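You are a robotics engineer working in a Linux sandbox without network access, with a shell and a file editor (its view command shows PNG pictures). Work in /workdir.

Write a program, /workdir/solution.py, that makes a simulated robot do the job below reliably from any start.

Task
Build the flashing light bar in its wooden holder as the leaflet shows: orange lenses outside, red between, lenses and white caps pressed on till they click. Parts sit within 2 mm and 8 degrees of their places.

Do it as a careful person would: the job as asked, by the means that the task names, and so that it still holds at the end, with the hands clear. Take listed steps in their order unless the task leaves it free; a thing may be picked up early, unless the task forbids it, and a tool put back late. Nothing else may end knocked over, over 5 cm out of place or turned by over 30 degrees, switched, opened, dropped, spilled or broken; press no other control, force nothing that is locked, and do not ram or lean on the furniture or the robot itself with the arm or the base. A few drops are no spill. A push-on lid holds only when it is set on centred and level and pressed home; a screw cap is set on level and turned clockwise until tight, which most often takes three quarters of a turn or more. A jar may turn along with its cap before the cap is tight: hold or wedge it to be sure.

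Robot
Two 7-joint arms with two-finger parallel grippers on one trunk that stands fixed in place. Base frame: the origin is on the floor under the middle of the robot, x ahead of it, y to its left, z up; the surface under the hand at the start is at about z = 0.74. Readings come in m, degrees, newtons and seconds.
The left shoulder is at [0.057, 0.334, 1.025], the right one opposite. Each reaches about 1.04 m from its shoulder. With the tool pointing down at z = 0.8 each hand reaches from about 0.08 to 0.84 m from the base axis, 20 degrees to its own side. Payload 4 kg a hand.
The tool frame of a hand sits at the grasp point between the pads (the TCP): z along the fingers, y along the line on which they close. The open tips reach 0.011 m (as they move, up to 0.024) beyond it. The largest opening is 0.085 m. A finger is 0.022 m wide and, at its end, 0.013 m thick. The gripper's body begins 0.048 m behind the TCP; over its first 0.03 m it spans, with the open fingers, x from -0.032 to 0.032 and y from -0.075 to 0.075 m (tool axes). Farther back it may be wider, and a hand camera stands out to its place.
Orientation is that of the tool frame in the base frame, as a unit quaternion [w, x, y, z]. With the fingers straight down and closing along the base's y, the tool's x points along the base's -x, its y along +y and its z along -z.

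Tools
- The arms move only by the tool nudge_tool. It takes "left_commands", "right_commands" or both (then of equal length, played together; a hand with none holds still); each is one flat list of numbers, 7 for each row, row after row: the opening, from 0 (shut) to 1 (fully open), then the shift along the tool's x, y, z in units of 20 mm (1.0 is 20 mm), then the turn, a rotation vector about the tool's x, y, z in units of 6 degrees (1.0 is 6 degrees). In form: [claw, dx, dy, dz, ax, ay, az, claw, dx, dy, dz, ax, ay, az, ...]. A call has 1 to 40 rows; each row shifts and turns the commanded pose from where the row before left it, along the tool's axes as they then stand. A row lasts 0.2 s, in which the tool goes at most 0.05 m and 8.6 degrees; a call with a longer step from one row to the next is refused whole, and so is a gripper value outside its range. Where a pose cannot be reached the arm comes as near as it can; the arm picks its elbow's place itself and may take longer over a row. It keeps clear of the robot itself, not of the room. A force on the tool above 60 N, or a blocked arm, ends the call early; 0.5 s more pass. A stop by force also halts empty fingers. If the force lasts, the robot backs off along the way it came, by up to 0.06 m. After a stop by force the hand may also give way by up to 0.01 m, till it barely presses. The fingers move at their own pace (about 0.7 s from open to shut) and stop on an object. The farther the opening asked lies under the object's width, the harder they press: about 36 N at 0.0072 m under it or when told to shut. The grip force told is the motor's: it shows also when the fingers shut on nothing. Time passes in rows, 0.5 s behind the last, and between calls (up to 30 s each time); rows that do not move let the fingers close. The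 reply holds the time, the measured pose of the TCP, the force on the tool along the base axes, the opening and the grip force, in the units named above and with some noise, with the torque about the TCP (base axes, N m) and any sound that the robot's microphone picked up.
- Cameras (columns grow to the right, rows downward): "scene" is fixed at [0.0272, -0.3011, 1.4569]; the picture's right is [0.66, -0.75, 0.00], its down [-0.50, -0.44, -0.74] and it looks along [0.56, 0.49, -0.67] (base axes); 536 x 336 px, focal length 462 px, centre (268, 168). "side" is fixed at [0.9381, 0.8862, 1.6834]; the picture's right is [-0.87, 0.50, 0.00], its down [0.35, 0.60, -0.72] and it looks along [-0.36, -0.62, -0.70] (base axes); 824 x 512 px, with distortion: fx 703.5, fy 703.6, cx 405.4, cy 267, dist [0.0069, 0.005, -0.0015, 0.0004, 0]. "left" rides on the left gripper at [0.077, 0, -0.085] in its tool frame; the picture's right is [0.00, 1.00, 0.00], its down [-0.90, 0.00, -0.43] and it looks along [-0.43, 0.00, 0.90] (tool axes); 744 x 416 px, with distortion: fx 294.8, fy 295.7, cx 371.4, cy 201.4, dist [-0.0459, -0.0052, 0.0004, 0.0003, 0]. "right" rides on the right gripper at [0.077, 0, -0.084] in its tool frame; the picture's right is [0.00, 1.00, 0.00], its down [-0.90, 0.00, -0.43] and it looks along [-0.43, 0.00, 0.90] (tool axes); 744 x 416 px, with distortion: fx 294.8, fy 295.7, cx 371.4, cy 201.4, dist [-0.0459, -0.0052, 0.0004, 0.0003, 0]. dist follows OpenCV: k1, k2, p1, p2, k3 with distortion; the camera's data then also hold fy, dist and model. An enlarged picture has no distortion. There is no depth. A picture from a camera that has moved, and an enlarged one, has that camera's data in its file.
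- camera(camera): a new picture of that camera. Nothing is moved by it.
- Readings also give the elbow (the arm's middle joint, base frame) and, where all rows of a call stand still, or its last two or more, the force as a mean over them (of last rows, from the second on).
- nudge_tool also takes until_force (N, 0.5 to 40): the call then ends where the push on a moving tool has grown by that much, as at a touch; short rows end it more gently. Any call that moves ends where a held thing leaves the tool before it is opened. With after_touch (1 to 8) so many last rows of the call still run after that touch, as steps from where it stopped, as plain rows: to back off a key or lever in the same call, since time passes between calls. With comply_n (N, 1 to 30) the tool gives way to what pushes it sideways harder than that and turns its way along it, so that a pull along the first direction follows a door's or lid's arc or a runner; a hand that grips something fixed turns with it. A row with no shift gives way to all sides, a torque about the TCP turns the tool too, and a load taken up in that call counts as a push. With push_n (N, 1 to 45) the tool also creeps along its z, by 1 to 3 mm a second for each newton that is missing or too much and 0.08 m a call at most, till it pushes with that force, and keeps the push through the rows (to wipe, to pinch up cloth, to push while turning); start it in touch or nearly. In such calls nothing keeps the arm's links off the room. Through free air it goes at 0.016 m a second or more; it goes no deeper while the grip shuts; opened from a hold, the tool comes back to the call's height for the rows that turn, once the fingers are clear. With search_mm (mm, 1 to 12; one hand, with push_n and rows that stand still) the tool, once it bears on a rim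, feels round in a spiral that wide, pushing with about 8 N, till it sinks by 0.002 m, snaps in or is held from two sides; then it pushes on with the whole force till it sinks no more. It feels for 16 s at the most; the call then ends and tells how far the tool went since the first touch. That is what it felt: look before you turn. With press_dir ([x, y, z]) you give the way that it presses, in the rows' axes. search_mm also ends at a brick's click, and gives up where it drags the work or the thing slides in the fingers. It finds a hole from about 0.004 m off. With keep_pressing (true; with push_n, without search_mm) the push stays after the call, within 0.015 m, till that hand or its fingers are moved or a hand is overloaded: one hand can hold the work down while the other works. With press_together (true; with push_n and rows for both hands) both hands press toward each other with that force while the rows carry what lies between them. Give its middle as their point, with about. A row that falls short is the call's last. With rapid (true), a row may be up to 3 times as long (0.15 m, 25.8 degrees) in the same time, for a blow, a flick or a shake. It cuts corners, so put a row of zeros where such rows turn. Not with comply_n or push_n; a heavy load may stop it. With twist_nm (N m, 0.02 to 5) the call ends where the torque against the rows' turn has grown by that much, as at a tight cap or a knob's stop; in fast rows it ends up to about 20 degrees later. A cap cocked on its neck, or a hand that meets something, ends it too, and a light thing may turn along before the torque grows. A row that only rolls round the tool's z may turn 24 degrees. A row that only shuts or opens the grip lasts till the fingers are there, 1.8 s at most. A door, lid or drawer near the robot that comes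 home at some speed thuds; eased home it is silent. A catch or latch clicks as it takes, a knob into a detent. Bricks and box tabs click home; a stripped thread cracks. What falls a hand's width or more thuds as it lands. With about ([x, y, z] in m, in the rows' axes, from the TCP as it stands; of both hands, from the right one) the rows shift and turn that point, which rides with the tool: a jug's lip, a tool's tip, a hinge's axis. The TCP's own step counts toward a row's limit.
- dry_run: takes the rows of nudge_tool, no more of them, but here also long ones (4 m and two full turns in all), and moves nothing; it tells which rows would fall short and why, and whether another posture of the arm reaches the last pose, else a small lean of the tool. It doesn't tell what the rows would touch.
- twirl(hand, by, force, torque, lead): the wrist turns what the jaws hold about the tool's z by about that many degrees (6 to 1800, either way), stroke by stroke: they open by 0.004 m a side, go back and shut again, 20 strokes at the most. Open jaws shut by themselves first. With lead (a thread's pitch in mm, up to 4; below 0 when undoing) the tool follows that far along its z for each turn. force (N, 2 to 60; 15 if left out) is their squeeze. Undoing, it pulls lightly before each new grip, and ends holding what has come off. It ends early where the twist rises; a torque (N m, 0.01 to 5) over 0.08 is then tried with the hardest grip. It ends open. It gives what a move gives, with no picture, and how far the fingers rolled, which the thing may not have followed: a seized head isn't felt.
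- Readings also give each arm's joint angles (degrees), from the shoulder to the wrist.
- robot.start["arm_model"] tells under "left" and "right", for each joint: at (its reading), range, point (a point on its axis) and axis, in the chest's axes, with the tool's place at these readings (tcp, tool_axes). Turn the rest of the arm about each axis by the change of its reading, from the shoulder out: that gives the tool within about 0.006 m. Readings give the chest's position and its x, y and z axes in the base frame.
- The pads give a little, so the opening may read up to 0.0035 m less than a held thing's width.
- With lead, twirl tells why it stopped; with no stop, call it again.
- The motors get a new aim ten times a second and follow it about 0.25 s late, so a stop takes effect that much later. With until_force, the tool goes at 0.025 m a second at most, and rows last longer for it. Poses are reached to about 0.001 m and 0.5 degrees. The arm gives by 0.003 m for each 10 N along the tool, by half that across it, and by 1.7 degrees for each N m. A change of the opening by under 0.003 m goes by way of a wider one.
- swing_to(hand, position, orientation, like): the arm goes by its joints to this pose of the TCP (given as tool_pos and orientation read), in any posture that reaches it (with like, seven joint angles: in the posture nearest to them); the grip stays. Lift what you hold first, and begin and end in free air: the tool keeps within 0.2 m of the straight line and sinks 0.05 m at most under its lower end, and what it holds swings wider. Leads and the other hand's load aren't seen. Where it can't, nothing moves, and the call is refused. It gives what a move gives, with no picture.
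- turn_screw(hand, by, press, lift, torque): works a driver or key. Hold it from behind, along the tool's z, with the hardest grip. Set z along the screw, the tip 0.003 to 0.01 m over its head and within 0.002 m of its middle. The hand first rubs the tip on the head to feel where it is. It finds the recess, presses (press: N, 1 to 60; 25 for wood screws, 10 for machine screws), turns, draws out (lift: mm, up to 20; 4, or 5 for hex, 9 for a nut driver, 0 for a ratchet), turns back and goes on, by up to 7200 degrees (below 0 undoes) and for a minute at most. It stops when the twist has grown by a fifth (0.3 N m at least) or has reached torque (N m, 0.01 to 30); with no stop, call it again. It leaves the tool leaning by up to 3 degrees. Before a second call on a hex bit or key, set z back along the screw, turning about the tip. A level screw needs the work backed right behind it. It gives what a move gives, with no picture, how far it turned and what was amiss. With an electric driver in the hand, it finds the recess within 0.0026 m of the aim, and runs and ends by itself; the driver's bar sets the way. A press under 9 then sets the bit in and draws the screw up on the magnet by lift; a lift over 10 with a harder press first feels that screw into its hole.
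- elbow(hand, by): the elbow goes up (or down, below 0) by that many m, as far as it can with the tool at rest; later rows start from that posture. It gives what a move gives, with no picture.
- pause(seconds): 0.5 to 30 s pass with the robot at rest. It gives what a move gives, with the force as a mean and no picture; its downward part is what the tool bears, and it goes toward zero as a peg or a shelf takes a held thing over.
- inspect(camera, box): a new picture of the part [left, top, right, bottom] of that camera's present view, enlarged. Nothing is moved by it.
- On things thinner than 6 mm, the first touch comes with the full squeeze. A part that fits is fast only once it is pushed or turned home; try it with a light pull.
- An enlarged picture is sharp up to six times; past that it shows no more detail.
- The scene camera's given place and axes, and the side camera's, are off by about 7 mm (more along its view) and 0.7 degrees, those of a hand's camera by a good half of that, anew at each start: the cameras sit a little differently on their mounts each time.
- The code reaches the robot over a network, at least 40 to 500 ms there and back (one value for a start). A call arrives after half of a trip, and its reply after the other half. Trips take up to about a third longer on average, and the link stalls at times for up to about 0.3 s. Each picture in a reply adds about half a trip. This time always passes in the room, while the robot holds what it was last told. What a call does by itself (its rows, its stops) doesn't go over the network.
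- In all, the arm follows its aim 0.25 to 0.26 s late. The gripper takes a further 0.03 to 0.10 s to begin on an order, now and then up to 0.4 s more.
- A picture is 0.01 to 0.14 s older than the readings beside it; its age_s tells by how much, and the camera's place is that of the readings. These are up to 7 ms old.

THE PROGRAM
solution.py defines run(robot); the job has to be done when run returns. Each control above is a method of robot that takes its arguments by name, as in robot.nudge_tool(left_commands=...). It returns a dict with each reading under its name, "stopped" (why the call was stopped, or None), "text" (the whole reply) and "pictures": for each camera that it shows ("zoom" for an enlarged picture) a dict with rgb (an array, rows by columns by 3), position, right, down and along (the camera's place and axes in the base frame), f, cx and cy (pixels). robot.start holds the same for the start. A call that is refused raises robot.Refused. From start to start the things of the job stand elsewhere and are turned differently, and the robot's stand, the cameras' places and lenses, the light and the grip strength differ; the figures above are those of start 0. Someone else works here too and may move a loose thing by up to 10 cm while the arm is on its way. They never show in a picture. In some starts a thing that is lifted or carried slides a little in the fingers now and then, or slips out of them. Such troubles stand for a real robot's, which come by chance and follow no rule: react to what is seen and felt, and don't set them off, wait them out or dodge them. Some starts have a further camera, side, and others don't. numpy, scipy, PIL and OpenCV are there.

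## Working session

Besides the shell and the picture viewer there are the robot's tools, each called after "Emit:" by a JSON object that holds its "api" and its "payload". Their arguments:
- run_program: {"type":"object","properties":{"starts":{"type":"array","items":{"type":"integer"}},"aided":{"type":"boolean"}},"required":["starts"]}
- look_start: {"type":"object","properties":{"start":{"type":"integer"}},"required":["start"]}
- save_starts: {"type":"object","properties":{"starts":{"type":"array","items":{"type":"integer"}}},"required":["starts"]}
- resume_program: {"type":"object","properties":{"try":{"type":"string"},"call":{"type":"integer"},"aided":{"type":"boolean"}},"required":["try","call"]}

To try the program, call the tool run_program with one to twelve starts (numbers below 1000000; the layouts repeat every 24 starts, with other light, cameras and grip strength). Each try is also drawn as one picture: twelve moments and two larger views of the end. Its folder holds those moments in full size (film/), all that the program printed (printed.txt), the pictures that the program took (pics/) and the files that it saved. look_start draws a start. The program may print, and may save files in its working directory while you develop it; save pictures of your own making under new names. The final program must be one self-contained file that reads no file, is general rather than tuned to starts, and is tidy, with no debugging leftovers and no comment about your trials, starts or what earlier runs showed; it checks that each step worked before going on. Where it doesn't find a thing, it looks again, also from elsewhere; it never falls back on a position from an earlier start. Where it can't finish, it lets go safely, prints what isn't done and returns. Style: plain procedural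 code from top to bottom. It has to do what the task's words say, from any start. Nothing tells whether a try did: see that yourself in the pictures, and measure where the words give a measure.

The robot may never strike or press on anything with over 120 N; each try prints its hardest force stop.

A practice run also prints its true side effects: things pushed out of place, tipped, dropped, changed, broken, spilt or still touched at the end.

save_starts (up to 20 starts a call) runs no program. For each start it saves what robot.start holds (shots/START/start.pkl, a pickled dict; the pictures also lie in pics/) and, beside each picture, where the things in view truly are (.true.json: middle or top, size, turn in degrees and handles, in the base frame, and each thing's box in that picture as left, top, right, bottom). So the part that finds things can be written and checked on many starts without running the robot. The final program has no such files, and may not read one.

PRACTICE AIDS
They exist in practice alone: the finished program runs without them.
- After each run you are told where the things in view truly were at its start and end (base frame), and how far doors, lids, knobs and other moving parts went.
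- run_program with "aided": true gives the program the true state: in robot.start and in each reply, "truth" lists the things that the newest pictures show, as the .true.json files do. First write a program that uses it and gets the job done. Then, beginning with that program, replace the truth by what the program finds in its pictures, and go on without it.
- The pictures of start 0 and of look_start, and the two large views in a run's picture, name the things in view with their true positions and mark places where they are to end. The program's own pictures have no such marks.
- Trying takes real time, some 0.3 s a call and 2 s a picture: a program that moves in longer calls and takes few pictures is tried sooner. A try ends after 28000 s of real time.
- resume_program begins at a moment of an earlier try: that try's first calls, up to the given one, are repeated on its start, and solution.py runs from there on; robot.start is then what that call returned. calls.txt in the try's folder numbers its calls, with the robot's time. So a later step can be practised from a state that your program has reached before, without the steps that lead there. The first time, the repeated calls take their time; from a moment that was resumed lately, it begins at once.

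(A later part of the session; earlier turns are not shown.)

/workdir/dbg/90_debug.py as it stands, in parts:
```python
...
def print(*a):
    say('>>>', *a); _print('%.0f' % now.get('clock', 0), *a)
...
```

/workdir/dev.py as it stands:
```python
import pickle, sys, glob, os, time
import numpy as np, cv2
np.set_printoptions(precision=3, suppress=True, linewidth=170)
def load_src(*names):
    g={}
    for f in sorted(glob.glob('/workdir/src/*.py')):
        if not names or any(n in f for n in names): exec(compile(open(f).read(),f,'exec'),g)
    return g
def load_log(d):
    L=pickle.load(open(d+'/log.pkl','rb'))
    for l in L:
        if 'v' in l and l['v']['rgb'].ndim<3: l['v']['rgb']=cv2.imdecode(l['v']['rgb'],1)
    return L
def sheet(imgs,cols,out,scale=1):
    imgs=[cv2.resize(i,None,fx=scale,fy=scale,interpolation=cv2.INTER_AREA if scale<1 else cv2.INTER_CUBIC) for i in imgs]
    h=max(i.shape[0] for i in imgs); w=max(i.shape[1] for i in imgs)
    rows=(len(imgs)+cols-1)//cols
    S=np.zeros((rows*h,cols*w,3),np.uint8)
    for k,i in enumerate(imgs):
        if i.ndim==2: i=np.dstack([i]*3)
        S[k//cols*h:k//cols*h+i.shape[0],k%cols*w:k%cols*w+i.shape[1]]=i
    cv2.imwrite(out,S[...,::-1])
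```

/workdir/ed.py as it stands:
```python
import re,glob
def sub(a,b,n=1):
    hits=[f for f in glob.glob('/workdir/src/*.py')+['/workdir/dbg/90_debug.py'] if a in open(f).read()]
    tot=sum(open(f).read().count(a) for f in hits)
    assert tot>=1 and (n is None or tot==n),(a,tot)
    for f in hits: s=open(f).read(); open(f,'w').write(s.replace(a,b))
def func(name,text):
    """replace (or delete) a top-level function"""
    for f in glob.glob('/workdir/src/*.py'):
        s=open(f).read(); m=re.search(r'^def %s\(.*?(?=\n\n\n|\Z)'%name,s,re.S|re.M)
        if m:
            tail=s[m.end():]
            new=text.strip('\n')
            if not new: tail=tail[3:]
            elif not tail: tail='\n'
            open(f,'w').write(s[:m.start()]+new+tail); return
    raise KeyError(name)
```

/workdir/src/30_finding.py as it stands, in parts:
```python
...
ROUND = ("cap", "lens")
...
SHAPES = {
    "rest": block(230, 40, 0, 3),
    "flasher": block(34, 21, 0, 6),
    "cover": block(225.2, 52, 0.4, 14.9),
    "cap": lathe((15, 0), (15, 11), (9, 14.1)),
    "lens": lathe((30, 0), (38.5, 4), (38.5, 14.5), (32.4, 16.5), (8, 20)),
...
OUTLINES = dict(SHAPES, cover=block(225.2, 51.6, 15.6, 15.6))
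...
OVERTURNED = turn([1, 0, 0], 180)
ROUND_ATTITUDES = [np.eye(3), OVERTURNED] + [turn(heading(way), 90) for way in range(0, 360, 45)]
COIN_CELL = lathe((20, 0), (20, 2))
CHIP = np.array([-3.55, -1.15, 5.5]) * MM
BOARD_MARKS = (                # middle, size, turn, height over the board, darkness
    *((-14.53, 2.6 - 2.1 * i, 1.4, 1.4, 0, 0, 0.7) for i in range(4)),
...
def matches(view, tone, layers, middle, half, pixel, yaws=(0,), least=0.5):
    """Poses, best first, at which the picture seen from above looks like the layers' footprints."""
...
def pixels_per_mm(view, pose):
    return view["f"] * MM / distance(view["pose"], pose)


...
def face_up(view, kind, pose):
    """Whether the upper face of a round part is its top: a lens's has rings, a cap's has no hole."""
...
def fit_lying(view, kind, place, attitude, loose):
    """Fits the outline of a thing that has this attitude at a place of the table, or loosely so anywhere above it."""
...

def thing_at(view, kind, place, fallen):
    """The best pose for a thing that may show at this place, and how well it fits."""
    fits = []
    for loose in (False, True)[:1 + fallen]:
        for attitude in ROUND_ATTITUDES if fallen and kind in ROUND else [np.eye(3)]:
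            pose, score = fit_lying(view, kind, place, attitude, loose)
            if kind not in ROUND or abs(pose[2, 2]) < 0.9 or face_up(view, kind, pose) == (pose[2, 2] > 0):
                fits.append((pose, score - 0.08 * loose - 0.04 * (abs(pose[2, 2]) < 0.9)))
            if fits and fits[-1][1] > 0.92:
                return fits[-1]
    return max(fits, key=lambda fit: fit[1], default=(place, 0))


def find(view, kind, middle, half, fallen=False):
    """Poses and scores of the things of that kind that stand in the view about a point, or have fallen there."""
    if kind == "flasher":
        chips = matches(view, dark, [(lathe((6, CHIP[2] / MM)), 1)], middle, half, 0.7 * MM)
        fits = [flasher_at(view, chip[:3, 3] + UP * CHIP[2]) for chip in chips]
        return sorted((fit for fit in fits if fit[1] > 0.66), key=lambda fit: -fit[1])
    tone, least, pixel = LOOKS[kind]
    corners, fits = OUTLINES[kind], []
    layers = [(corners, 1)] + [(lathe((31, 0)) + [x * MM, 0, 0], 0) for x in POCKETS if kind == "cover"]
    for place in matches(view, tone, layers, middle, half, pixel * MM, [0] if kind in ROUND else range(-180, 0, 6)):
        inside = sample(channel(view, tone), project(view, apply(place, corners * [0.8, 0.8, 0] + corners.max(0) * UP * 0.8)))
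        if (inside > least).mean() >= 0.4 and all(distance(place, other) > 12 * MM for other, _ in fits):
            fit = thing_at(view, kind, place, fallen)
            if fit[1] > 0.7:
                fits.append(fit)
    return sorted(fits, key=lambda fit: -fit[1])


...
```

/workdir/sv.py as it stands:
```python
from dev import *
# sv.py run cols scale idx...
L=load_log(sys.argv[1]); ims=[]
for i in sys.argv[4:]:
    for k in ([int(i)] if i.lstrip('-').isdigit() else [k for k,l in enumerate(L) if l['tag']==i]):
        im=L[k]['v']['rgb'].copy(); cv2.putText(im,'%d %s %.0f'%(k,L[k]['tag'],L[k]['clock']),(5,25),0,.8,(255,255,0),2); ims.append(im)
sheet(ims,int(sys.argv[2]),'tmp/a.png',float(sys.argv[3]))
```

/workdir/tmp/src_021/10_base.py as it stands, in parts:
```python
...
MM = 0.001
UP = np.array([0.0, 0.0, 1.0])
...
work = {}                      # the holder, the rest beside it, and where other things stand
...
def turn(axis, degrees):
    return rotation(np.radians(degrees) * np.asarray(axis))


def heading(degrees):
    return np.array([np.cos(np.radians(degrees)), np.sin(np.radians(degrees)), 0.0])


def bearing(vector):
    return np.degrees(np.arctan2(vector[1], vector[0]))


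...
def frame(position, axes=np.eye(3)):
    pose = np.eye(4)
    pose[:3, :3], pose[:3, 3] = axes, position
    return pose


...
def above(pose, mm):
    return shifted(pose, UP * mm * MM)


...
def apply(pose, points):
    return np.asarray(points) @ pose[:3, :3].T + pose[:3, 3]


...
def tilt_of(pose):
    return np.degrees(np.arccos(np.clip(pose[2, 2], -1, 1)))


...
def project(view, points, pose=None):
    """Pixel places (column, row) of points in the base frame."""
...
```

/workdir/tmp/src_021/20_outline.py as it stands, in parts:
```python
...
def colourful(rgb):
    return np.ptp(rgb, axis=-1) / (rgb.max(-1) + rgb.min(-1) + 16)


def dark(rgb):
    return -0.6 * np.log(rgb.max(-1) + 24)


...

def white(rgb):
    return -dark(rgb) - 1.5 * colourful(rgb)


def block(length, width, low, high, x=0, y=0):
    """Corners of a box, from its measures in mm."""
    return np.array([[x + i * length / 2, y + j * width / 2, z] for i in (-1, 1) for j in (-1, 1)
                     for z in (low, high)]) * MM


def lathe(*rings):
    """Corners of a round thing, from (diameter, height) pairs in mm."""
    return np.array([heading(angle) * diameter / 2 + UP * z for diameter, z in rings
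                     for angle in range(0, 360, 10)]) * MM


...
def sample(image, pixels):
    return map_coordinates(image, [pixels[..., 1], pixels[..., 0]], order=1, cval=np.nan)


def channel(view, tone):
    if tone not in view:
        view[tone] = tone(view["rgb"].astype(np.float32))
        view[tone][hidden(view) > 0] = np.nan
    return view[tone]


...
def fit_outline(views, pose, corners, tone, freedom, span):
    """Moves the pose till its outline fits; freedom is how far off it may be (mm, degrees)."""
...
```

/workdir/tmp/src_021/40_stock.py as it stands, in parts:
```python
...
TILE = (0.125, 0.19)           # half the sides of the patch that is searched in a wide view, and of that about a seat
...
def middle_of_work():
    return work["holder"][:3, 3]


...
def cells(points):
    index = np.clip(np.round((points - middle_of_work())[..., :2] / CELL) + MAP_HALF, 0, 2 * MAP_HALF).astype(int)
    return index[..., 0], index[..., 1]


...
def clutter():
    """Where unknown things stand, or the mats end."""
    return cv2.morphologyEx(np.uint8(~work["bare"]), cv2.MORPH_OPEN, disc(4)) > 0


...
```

```bash
cd /workdir && cat > t5.py <<'E'
from dev import *
g=load_src(); globals().update({k:v for k,v in g.items() if not k.startswith('__')})
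D=[]
for d in ['022_start%d'%s for s in (48,51,54,58)]+['021_start%d'%s for s in (24,30,33,34,35)]:
    L=load_log('runs/'+d); H=L[-1]['holder']
    for k,l in enumerate(L):
        v=l['v']
        for t in l['truth']:
            kind='lens' if 'lens' in t['name'] else 'cover' if 'cover' in t['name'] else None
            c=np.array(t['centre'])
            if kind and np.linalg.norm(project(v,c)-[372,208])<110 and l['tag'] in('drop','look_again','review') and pixels_per_mm(v,frame(c))>(3 if kind=='lens' else 1.5) and (t['tilt']<2 or t['tilt']>178): D.append((kind,l['tag'],v,t,H))
for name,shape in (('top',OUTLINES['cover']),('hull',SHAPES['cover']),('hull2',block(225.2,51.6,2,15.6)),('hull8',block(225.2,51.6,8,15.6))):
    R=[]
    for kind,tag,v,t,H in D:
        if kind=='cover':
            p=frame(np.array(t['centre'])-UP*.008,turn(UP,t['yaw'])); p[2,3]=H[2,3]+(.014 if t['centre'][2]>.755 else 0)
            f,q=fit_outline([v],p,shape,black,(10,10,.3,.2,.2,4),10); R.append([*(f[:2,3]-p[:2,3])/MM,q,tag=='review'])
    R=np.array(R); print(name,len(R),[(R[R[:,3]==i,:2].std(0),R[R[:,3]==i,2].mean().round(2),R[R[:,3]==i,2].min().round(2)) for i in (0,1)])
for rings in [((30,0),(38.5,4),(38.5,14.5),(32.4,16.5),(8,20)),((30,0),(38.5,5.7),(38.5,14.5),(32.4,16.5),(8,20)),((30,0),(38,5.7),(38,14.5),(32.4,16.5),(8,20)),((30.5,0),(38,5.7),(38,15.5),(8,20)),((30.5,0),(38.3,5.7),(38.3,15),(8,20)),((30.5,0),(38,5),(38,15),(8,20))]:
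    R=[]
    for kind,tag,v,t,H in D:
        if kind=='lens' and t['centre'][2]<.752:
            inv=t['tilt']>90; p=frame(np.append(t['centre'][:2],H[2,3]+.02*inv),OVERTURNED if inv else np.eye(3))
            f,q=fit_outline([v],p,lathe(*rings),warm,(6,6,.3,.2,.2,4),6); R.append([*(f[:2,3]-p[:2,3])/MM,q,inv])
    R=np.array(R); print(rings,len(R),[(R[R[:,3]==i,:2].std(0),R[R[:,3]==i,2].mean().round(2),R[R[:,3]==i,2].min().round(2)) for i in (0,1)])
E
time python3 t5.py | sed 's/np.float64//g; s/array//g'
```

```text
top 41 [(([1.737, 0.662]), (0.82), (0.48)), (([1.617, 0.271]), (0.61), (0.42))]
hull 41 [(([1.867, 1.902]), (0.67), (0.5)), (([1.055, 0.295]), (0.63), (0.46))]
hull2 41 [(([1.656, 0.729]), (0.66), (0.53)), (([1.415, 0.517]), (0.58), (0.34))]
hull8 41 [(([1.273, 0.651]), (0.68), (0.52)), (([2.093, 0.292]), (0.59), (0.28))]
((30, 0), (38.5, 4), (38.5, 14.5), (32.4, 16.5), (8, 20)) 59 [(([0.385, 0.339]), (0.85), (0.78)), (([0.436, 0.403]), (0.8), (0.72))]
((30, 0), (38.5, 5.7), (38.5, 14.5), (32.4, 16.5), (8, 20)) 59 [(([0.411, 0.477]), (0.72), (0.57)), (([0.5  , 0.423]), (0.83), (0.71))]
((30, 0), (38, 5.7), (38, 14.5), (32.4, 16.5), (8, 20)) 59 [(([0.471, 0.748]), (0.6), (0.49)), (([0.587, 0.473]), (0.85), (0.67))]
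((30.5, 0), (38, 5.7), (38, 15.5), (8, 20)) 59 [(([0.401, 0.421]), (0.71), (0.49)), (([0.584, 0.444]), (0.8), (0.63))]
((30.5, 0), (38.3, 5.7), (38.3, 15), (8, 20)) 59 [(([0.403, 0.418]), (0.76), (0.58)), (([0.523, 0.426]), (0.83), (0.69))]
((30.5, 0), (38, 5), (38, 15), (8, 20)) 59 [(([0.414, 0.466]), (0.66), (0.47)), (([0.443, 0.386]), (0.81), (0.7))]
real	0m56.359s
user	0m55.653s
sys	0m0.872s
```

```bash
cd /workdir && python3 - <<'E'
from ed import *
sub('''ROUND_ATTITUDES = [np.eye(3), OVERTURNED] + [turn(heading(way), 90) for way in range(0, 360, 45)]
COIN_CELL = lathe((20, 0), (20, 2))
''','''ROUND_ATTITUDES = [np.eye(3), OVERTURNED] + [turn(heading(way), 90) for way in range(0, 360, 45)]
FALLEN_ATTITUDES = {"cap": ROUND_ATTITUDES, "lens": ROUND_ATTITUDES, "cover": [turn([1, 0, 0], tilt) for tilt in (0, 16, -16)]}
COIN_CELL = lathe((20, 0), (20, 2))
''')
func('thing_at','''
def thing_at(view, kind, place, fallen):
    """The best pose for a thing that may show at this place, and how well it fits."""
    fits = [(place, 0)]
    for loose, attitude in itertools.product((False, True), FALLEN_ATTITUDES[kind]) if fallen else [(False, np.eye(3))]:
        pose, score = fit_lying(view, kind, place, attitude, loose)
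        if kind not in ROUND or abs(pose[2, 2]) < 0.7 or face_up(view, kind, pose) == (pose[2, 2] > 0):
            fits.append((pose, score - 0.08 * loose - 0.04 * (abs(pose[2, 2]) < 0.7)))
        if fits[-1][1] > 0.92:
            break
    return max(fits, key=lambda fit: fit[1])


def overturned_flashers(view, middle, half):
    """Poses and scores of flashers that show their backs: a round cell between two pale ends."""
    for place in matches(view, white, [(SHAPES["flasher"], 1), (COIN_CELL, 0)], middle, half, MM, range(0, 180, 6), 0.4):
        rough = above(place @ frame([0, 0, 0], OVERTURNED), 6)
        pose, score = fit_outline([view], rough, COIN_CELL, dull, (6, 6, 8, 0, 0, 0), 4)
        ends, cell = (sample(channel(view, white), project(view, apply(pose, points))) for points in (
            np.vstack([block(3, 10, 3.6, 3.6, x) for x in (-13.5, 13.5)]), COIN_CELL * 0.7))
        if score > 0.4 and np.percentile(ends, 30) > max(np.median(cell) + 0.2, 2.8):
            yield pose, 0.66
''')
sub('''def white(rgb):
    return -dark(rgb) - 1.5 * colourful(rgb)
''','''def white(rgb):
    return -dark(rgb) - 1.5 * colourful(rgb)


def dull(rgb):
    return -white(rgb)
''')
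sub('''        return sorted((fit for fit in fits if fit[1] > 0.66), key=lambda fit: -fit[1])
''','''        backs = overturned_flashers(view, middle, half) if fallen else ()
        return sorted([fit for fit in fits if fit[1] > 0.66] + list(backs), key=lambda fit: -fit[1])
''')
sub('''            if fit[1] > 0.7:
                fits.append(fit)''','''            if fit[1] > (0.58 if fallen and kind != "cap" else 0.7):
                fits.append(fit)''')
E
cat > t6.py <<'E'
from dev import *
g=load_src(); globals().update({k:v for k,v in g.items() if not k.startswith('__')})
for d in sys.argv[2:]:
    L=load_log('runs/'+d); work.update(pickle.load(open('runs/'+d+'/work.pkl','rb'))); junk=clutter()
    for k,l in enumerate(L):
        v=l['v']
        if l['tag']=='survey' or l['tag']=='drop' and (L[k-1]['tag']!='drop' and k%3==0 or d[-2:]=='58' and k in(51,52,53)):
            s=v['pose'][:3,3]; r=v['pose'][:3,:3]@[(372-v['cx'])/v['f'],(208-v['cy'])/v['f'],1]; target=s+r*(.74-s[2])/r[2]
            t0=time.process_time()
            out=''
            for kind in sys.argv[1].split(','):
                f=list(overturned_flashers(v,target,TILE)) if kind=='flasher' else find(v,kind,target,TILE,True)
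                T=[t for t in l['truth'] if kind in t['name'] and (kind!='flasher' or t['tilt']>100)]
                for p,q in f:
                    c=apply(p,UP*SHAPES[kind][:,2].max()/2)
                    e=min([np.array(t['centre'])-c for t in T],key=np.linalg.norm,default=np.ones(3))
                    if np.linalg.norm(e)>.008: out+=' FALSE %s %s t%.0f q%.2f junk %d;'%(kind,np.round((c-middle_of_work())/MM),tilt_of(p),q,junk[cells(c)])
                    elif kind=='flasher': out+=' ok %s y%.0f %s'%(np.round(e/MM),bearing(p[:,0]),[t['yaw'] for t in T])
                for t in T:
                    c=np.array(t['centre'])
                    if (abs(c-target)[:2]<np.array(TILE)-.02).all() and c[2]>.7 and (abs(project(v,c)-[372,208])<[340,180]).all() and not any(np.linalg.norm(apply(p,UP*SHAPES[kind][:,2].max()/2)-c)<.008 for p,q in f): out+=' MISS %s %s t%d;'%(kind,np.round((c-middle_of_work())/MM),t['tilt'])
            if out: print(d[-2:],k,'%.0fs'%(time.process_time()-t0),out,flush=True)
E
(python3 t6.py flasher 021_start31 022_start58 021_start32 > tmp/o1.txt &  timeout 550 python3 t6.py cap,lens 022_start48 022_start51 022_start58 > tmp/o2.txt; wait); cut -c1-250 tmp/o1.txt tmp/o2.txt
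```

```text
Still running in the background as job /tmp/bash_jobs.1000/7e39b3779050 (pid 5461).
```

```bash
cd /workdir && cut -c1-220 tmp/o1.txt tmp/o2.txt
```

```text
31 23 8s  ok [-1.  2. -7.] y84 [-101.0]
31 26 8s  FALSE flasher [-82.  70.  18.] t180 q0.66 junk 0; MISS flasher [-76.  61.   3.] t180;
31 32 10s  MISS flasher [-76.  61.   3.] t180;
31 34 8s  MISS flasher [-76.  61.   3.] t180;
31 35 8s  FALSE flasher [-70.  74.  28.] t180 q0.66 junk 0; MISS flasher [-76.  61.   3.] t180;
58 33 9s  FALSE flasher [-110.   23.   -8.] t180 q0.66 junk 0;
58 51 8s  FALSE flasher [-64.  49.  17.] t180 q0.66 junk 0; MISS flasher [-65.  48.   2.] t180;
58 52 8s  FALSE flasher [-61.  50. -12.] t180 q0.66 junk 0; MISS flasher [-65.  48.   2.] t180;
58 53 9s  FALSE flasher [-69.  51. -12.] t180 q0.66 junk 0; MISS flasher [-65.  48.   2.] t180;
48 13 32s  FALSE cap [ 88. 165.  66.] t86 q0.70 junk 0; FALSE cap [ -9. 305.  19.] t34 q0.70 junk 1;
48 39 30s  FALSE lens [ -46. -158.   19.] t3 q0.92 junk 0; MISS lens [ -47. -158.   10.] t0;
48 45 26s  FALSE cap [-64. -30.  67.] t92 q0.71 junk 0;
48 51 42s  FALSE cap [ -1. -79.  28.] t22 q0.90 junk 0; FALSE cap [-40. 163.  65.] t83 q0.73 junk 0; FALSE cap [-62. -29.  65.] t91 q0.70 junk 0; MISS cap [  1. -82.  21.] t87;
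48 60 13s  FALSE cap [  5. -86.   7.] t90 q0.81 junk 0; MISS cap [  1. -82.  21.] t87;
51 12 33s  FALSE cap [-153.  273.   67.] t100 q0.75 junk 0;
51 13 22s  FALSE cap [ 99. 132.  66.] t103 q0.70 junk 0;
51 18 29s  FALSE cap [-18.  48.  97.] t12 q0.75 junk 0;
51 24 39s  FALSE cap [-11.  39.  82.] t101 q0.70 junk 0;
51 36 30s  FALSE cap [ -5. -61. 100.] t19 q0.76 junk 0; FALSE lens [ -29. -203.   19.] t25 q0.92 junk 0; MISS lens [ -29. -204.   10.] t0;
51 45 40s  FALSE cap [-34.  95. 105.] t35 q0.79 junk 0; FALSE cap [-19.  48.  72.] t54 q0.74 junk 0;
```

```bash
cd /workdir && cat > t7.py <<'E'
from dev import *
g=load_src(); globals().update({k:v for k,v in g.items() if not k.startswith('__')})
ims=[]
for d,ks in (('022_start58',(51,52,53)),('021_start31',(23,26,32,34,35))):
    L=load_log('runs/'+d)
    for k in ks:
        v=L[k]['v']; t=[t for t in L[k]['truth'] if 'flasher' in t['name'] and t['tilt']>100][0]; c=np.array(t['centre']); H=L[k]['holder']
        M=matches(v, white, [(SHAPES["flasher"], 1), (COIN_CELL, 0)], np.append(c[:2],H[2,3]), (.02,.02), MM, range(0, 180, 6), 0.3)
        out='%s %d'%(d[-2:],k)+' '+str([(np.round((m[:3,3]-c)/MM)[:2],round(bearing(m[:,0]))) for m in M[:2]])+' true %.0f'%(t['yaw']%180)
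        if M:
            rough=above(M[0]@frame([0,0,0],OVERTURNED),6)
            for dia in (19,20,21):
                p,q=fit_outline([v],rough,lathe((dia,0),(dia,2)),dull,(4,4,.1,0,0,0),3); out+=' | %d %s %.2f'%(dia,np.round((p[:3,3]-c)/MM,1)[:2],q)
            p,q=fit_outline([v],rough,block(34,21,3.6,4.8),white,(4,4,.1,0,0,8),3); out+=' | board %s y%.0f %.2f'%(np.round((p[:3,3]-c)/MM,1)[:2],bearing(p[:,0]),q)
        print(out.replace('array',''))
E
python3 t7.py; python3 sv.py runs/022_start58 2 1 52 53
```

```text
58 51 [(([1., 0.]), 72), (([-16., -19.]), 174)] true 74 | 19 [-0.4 -0.2] 0.63 | 20 [ 1.4 -0.5] 0.40 | 21 [ 1.9 -0.1] 0.52 | board [ 0.6 -0.3] y74 0.57
58 52 [(([ 1., -1.]), 72), (([-16., -20.]), 174)] true 74 | 19 [-0.1 -0.1] 0.64 | 20 [-0.2  0.5] 0.53 | 21 [-0.1  1.3] 0.46 | board [ 0.9 -0.6] y74 0.60
58 53 [(([-1.,  1.]), 72), (([-17., -19.]), 174)] true 74 | 19 [-0.4  0.6] 0.68 | 20 [-0.8  1.2] 0.52 | 21 [-1.3  1.7] 0.41 | board [-0.3  0.3] y74 0.61
31 23 [(([5., 0.]), 90)] true 79 | 19 [ 2.6 -0.4] 0.45 | 20 [ 2.  -0.1] 0.45 | 21 [1.8 0. ] 0.55 | board [0.4 0.1] y77 0.68
31 26 [(([4., 0.]), 84)] true 79 | 19 [1.8 2. ] 0.27 | 20 [0.5 2.1] 0.26 | 21 [-0.3  1.9] 0.42 | board [0.5 0. ] y80 0.70
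31 32 [(([ 3., -1.]), 84), (([-7.,  7.]), 174)] true 79 | 19 [ 4.3 -1. ] 0.42 | 20 [ 3.6 -0.7] 0.42 | 21 [ 3.1 -0.8] 0.38 | board [-0.6  0.1] y79 0.64
31 34 [(([6., 0.]), 90), (([-5., 13.]), 174)] true 79 | 19 [ 4.3 -0.2] 0.42 | 20 [ 3.8 -0.4] 0.42 | 21 [ 3.3 -0.4] 0.43 | board [0.4 0.5] y80 0.72
31 35 [(([3., 0.]), 84), (([-8.,  8.]), 174)] true 79 | 19 [2.7 1.6] 0.38 | 20 [2.  1.3] 0.36 | 21 [1.4 1.3] 0.38 | board [-1.2  0.1] y78 0.80
```

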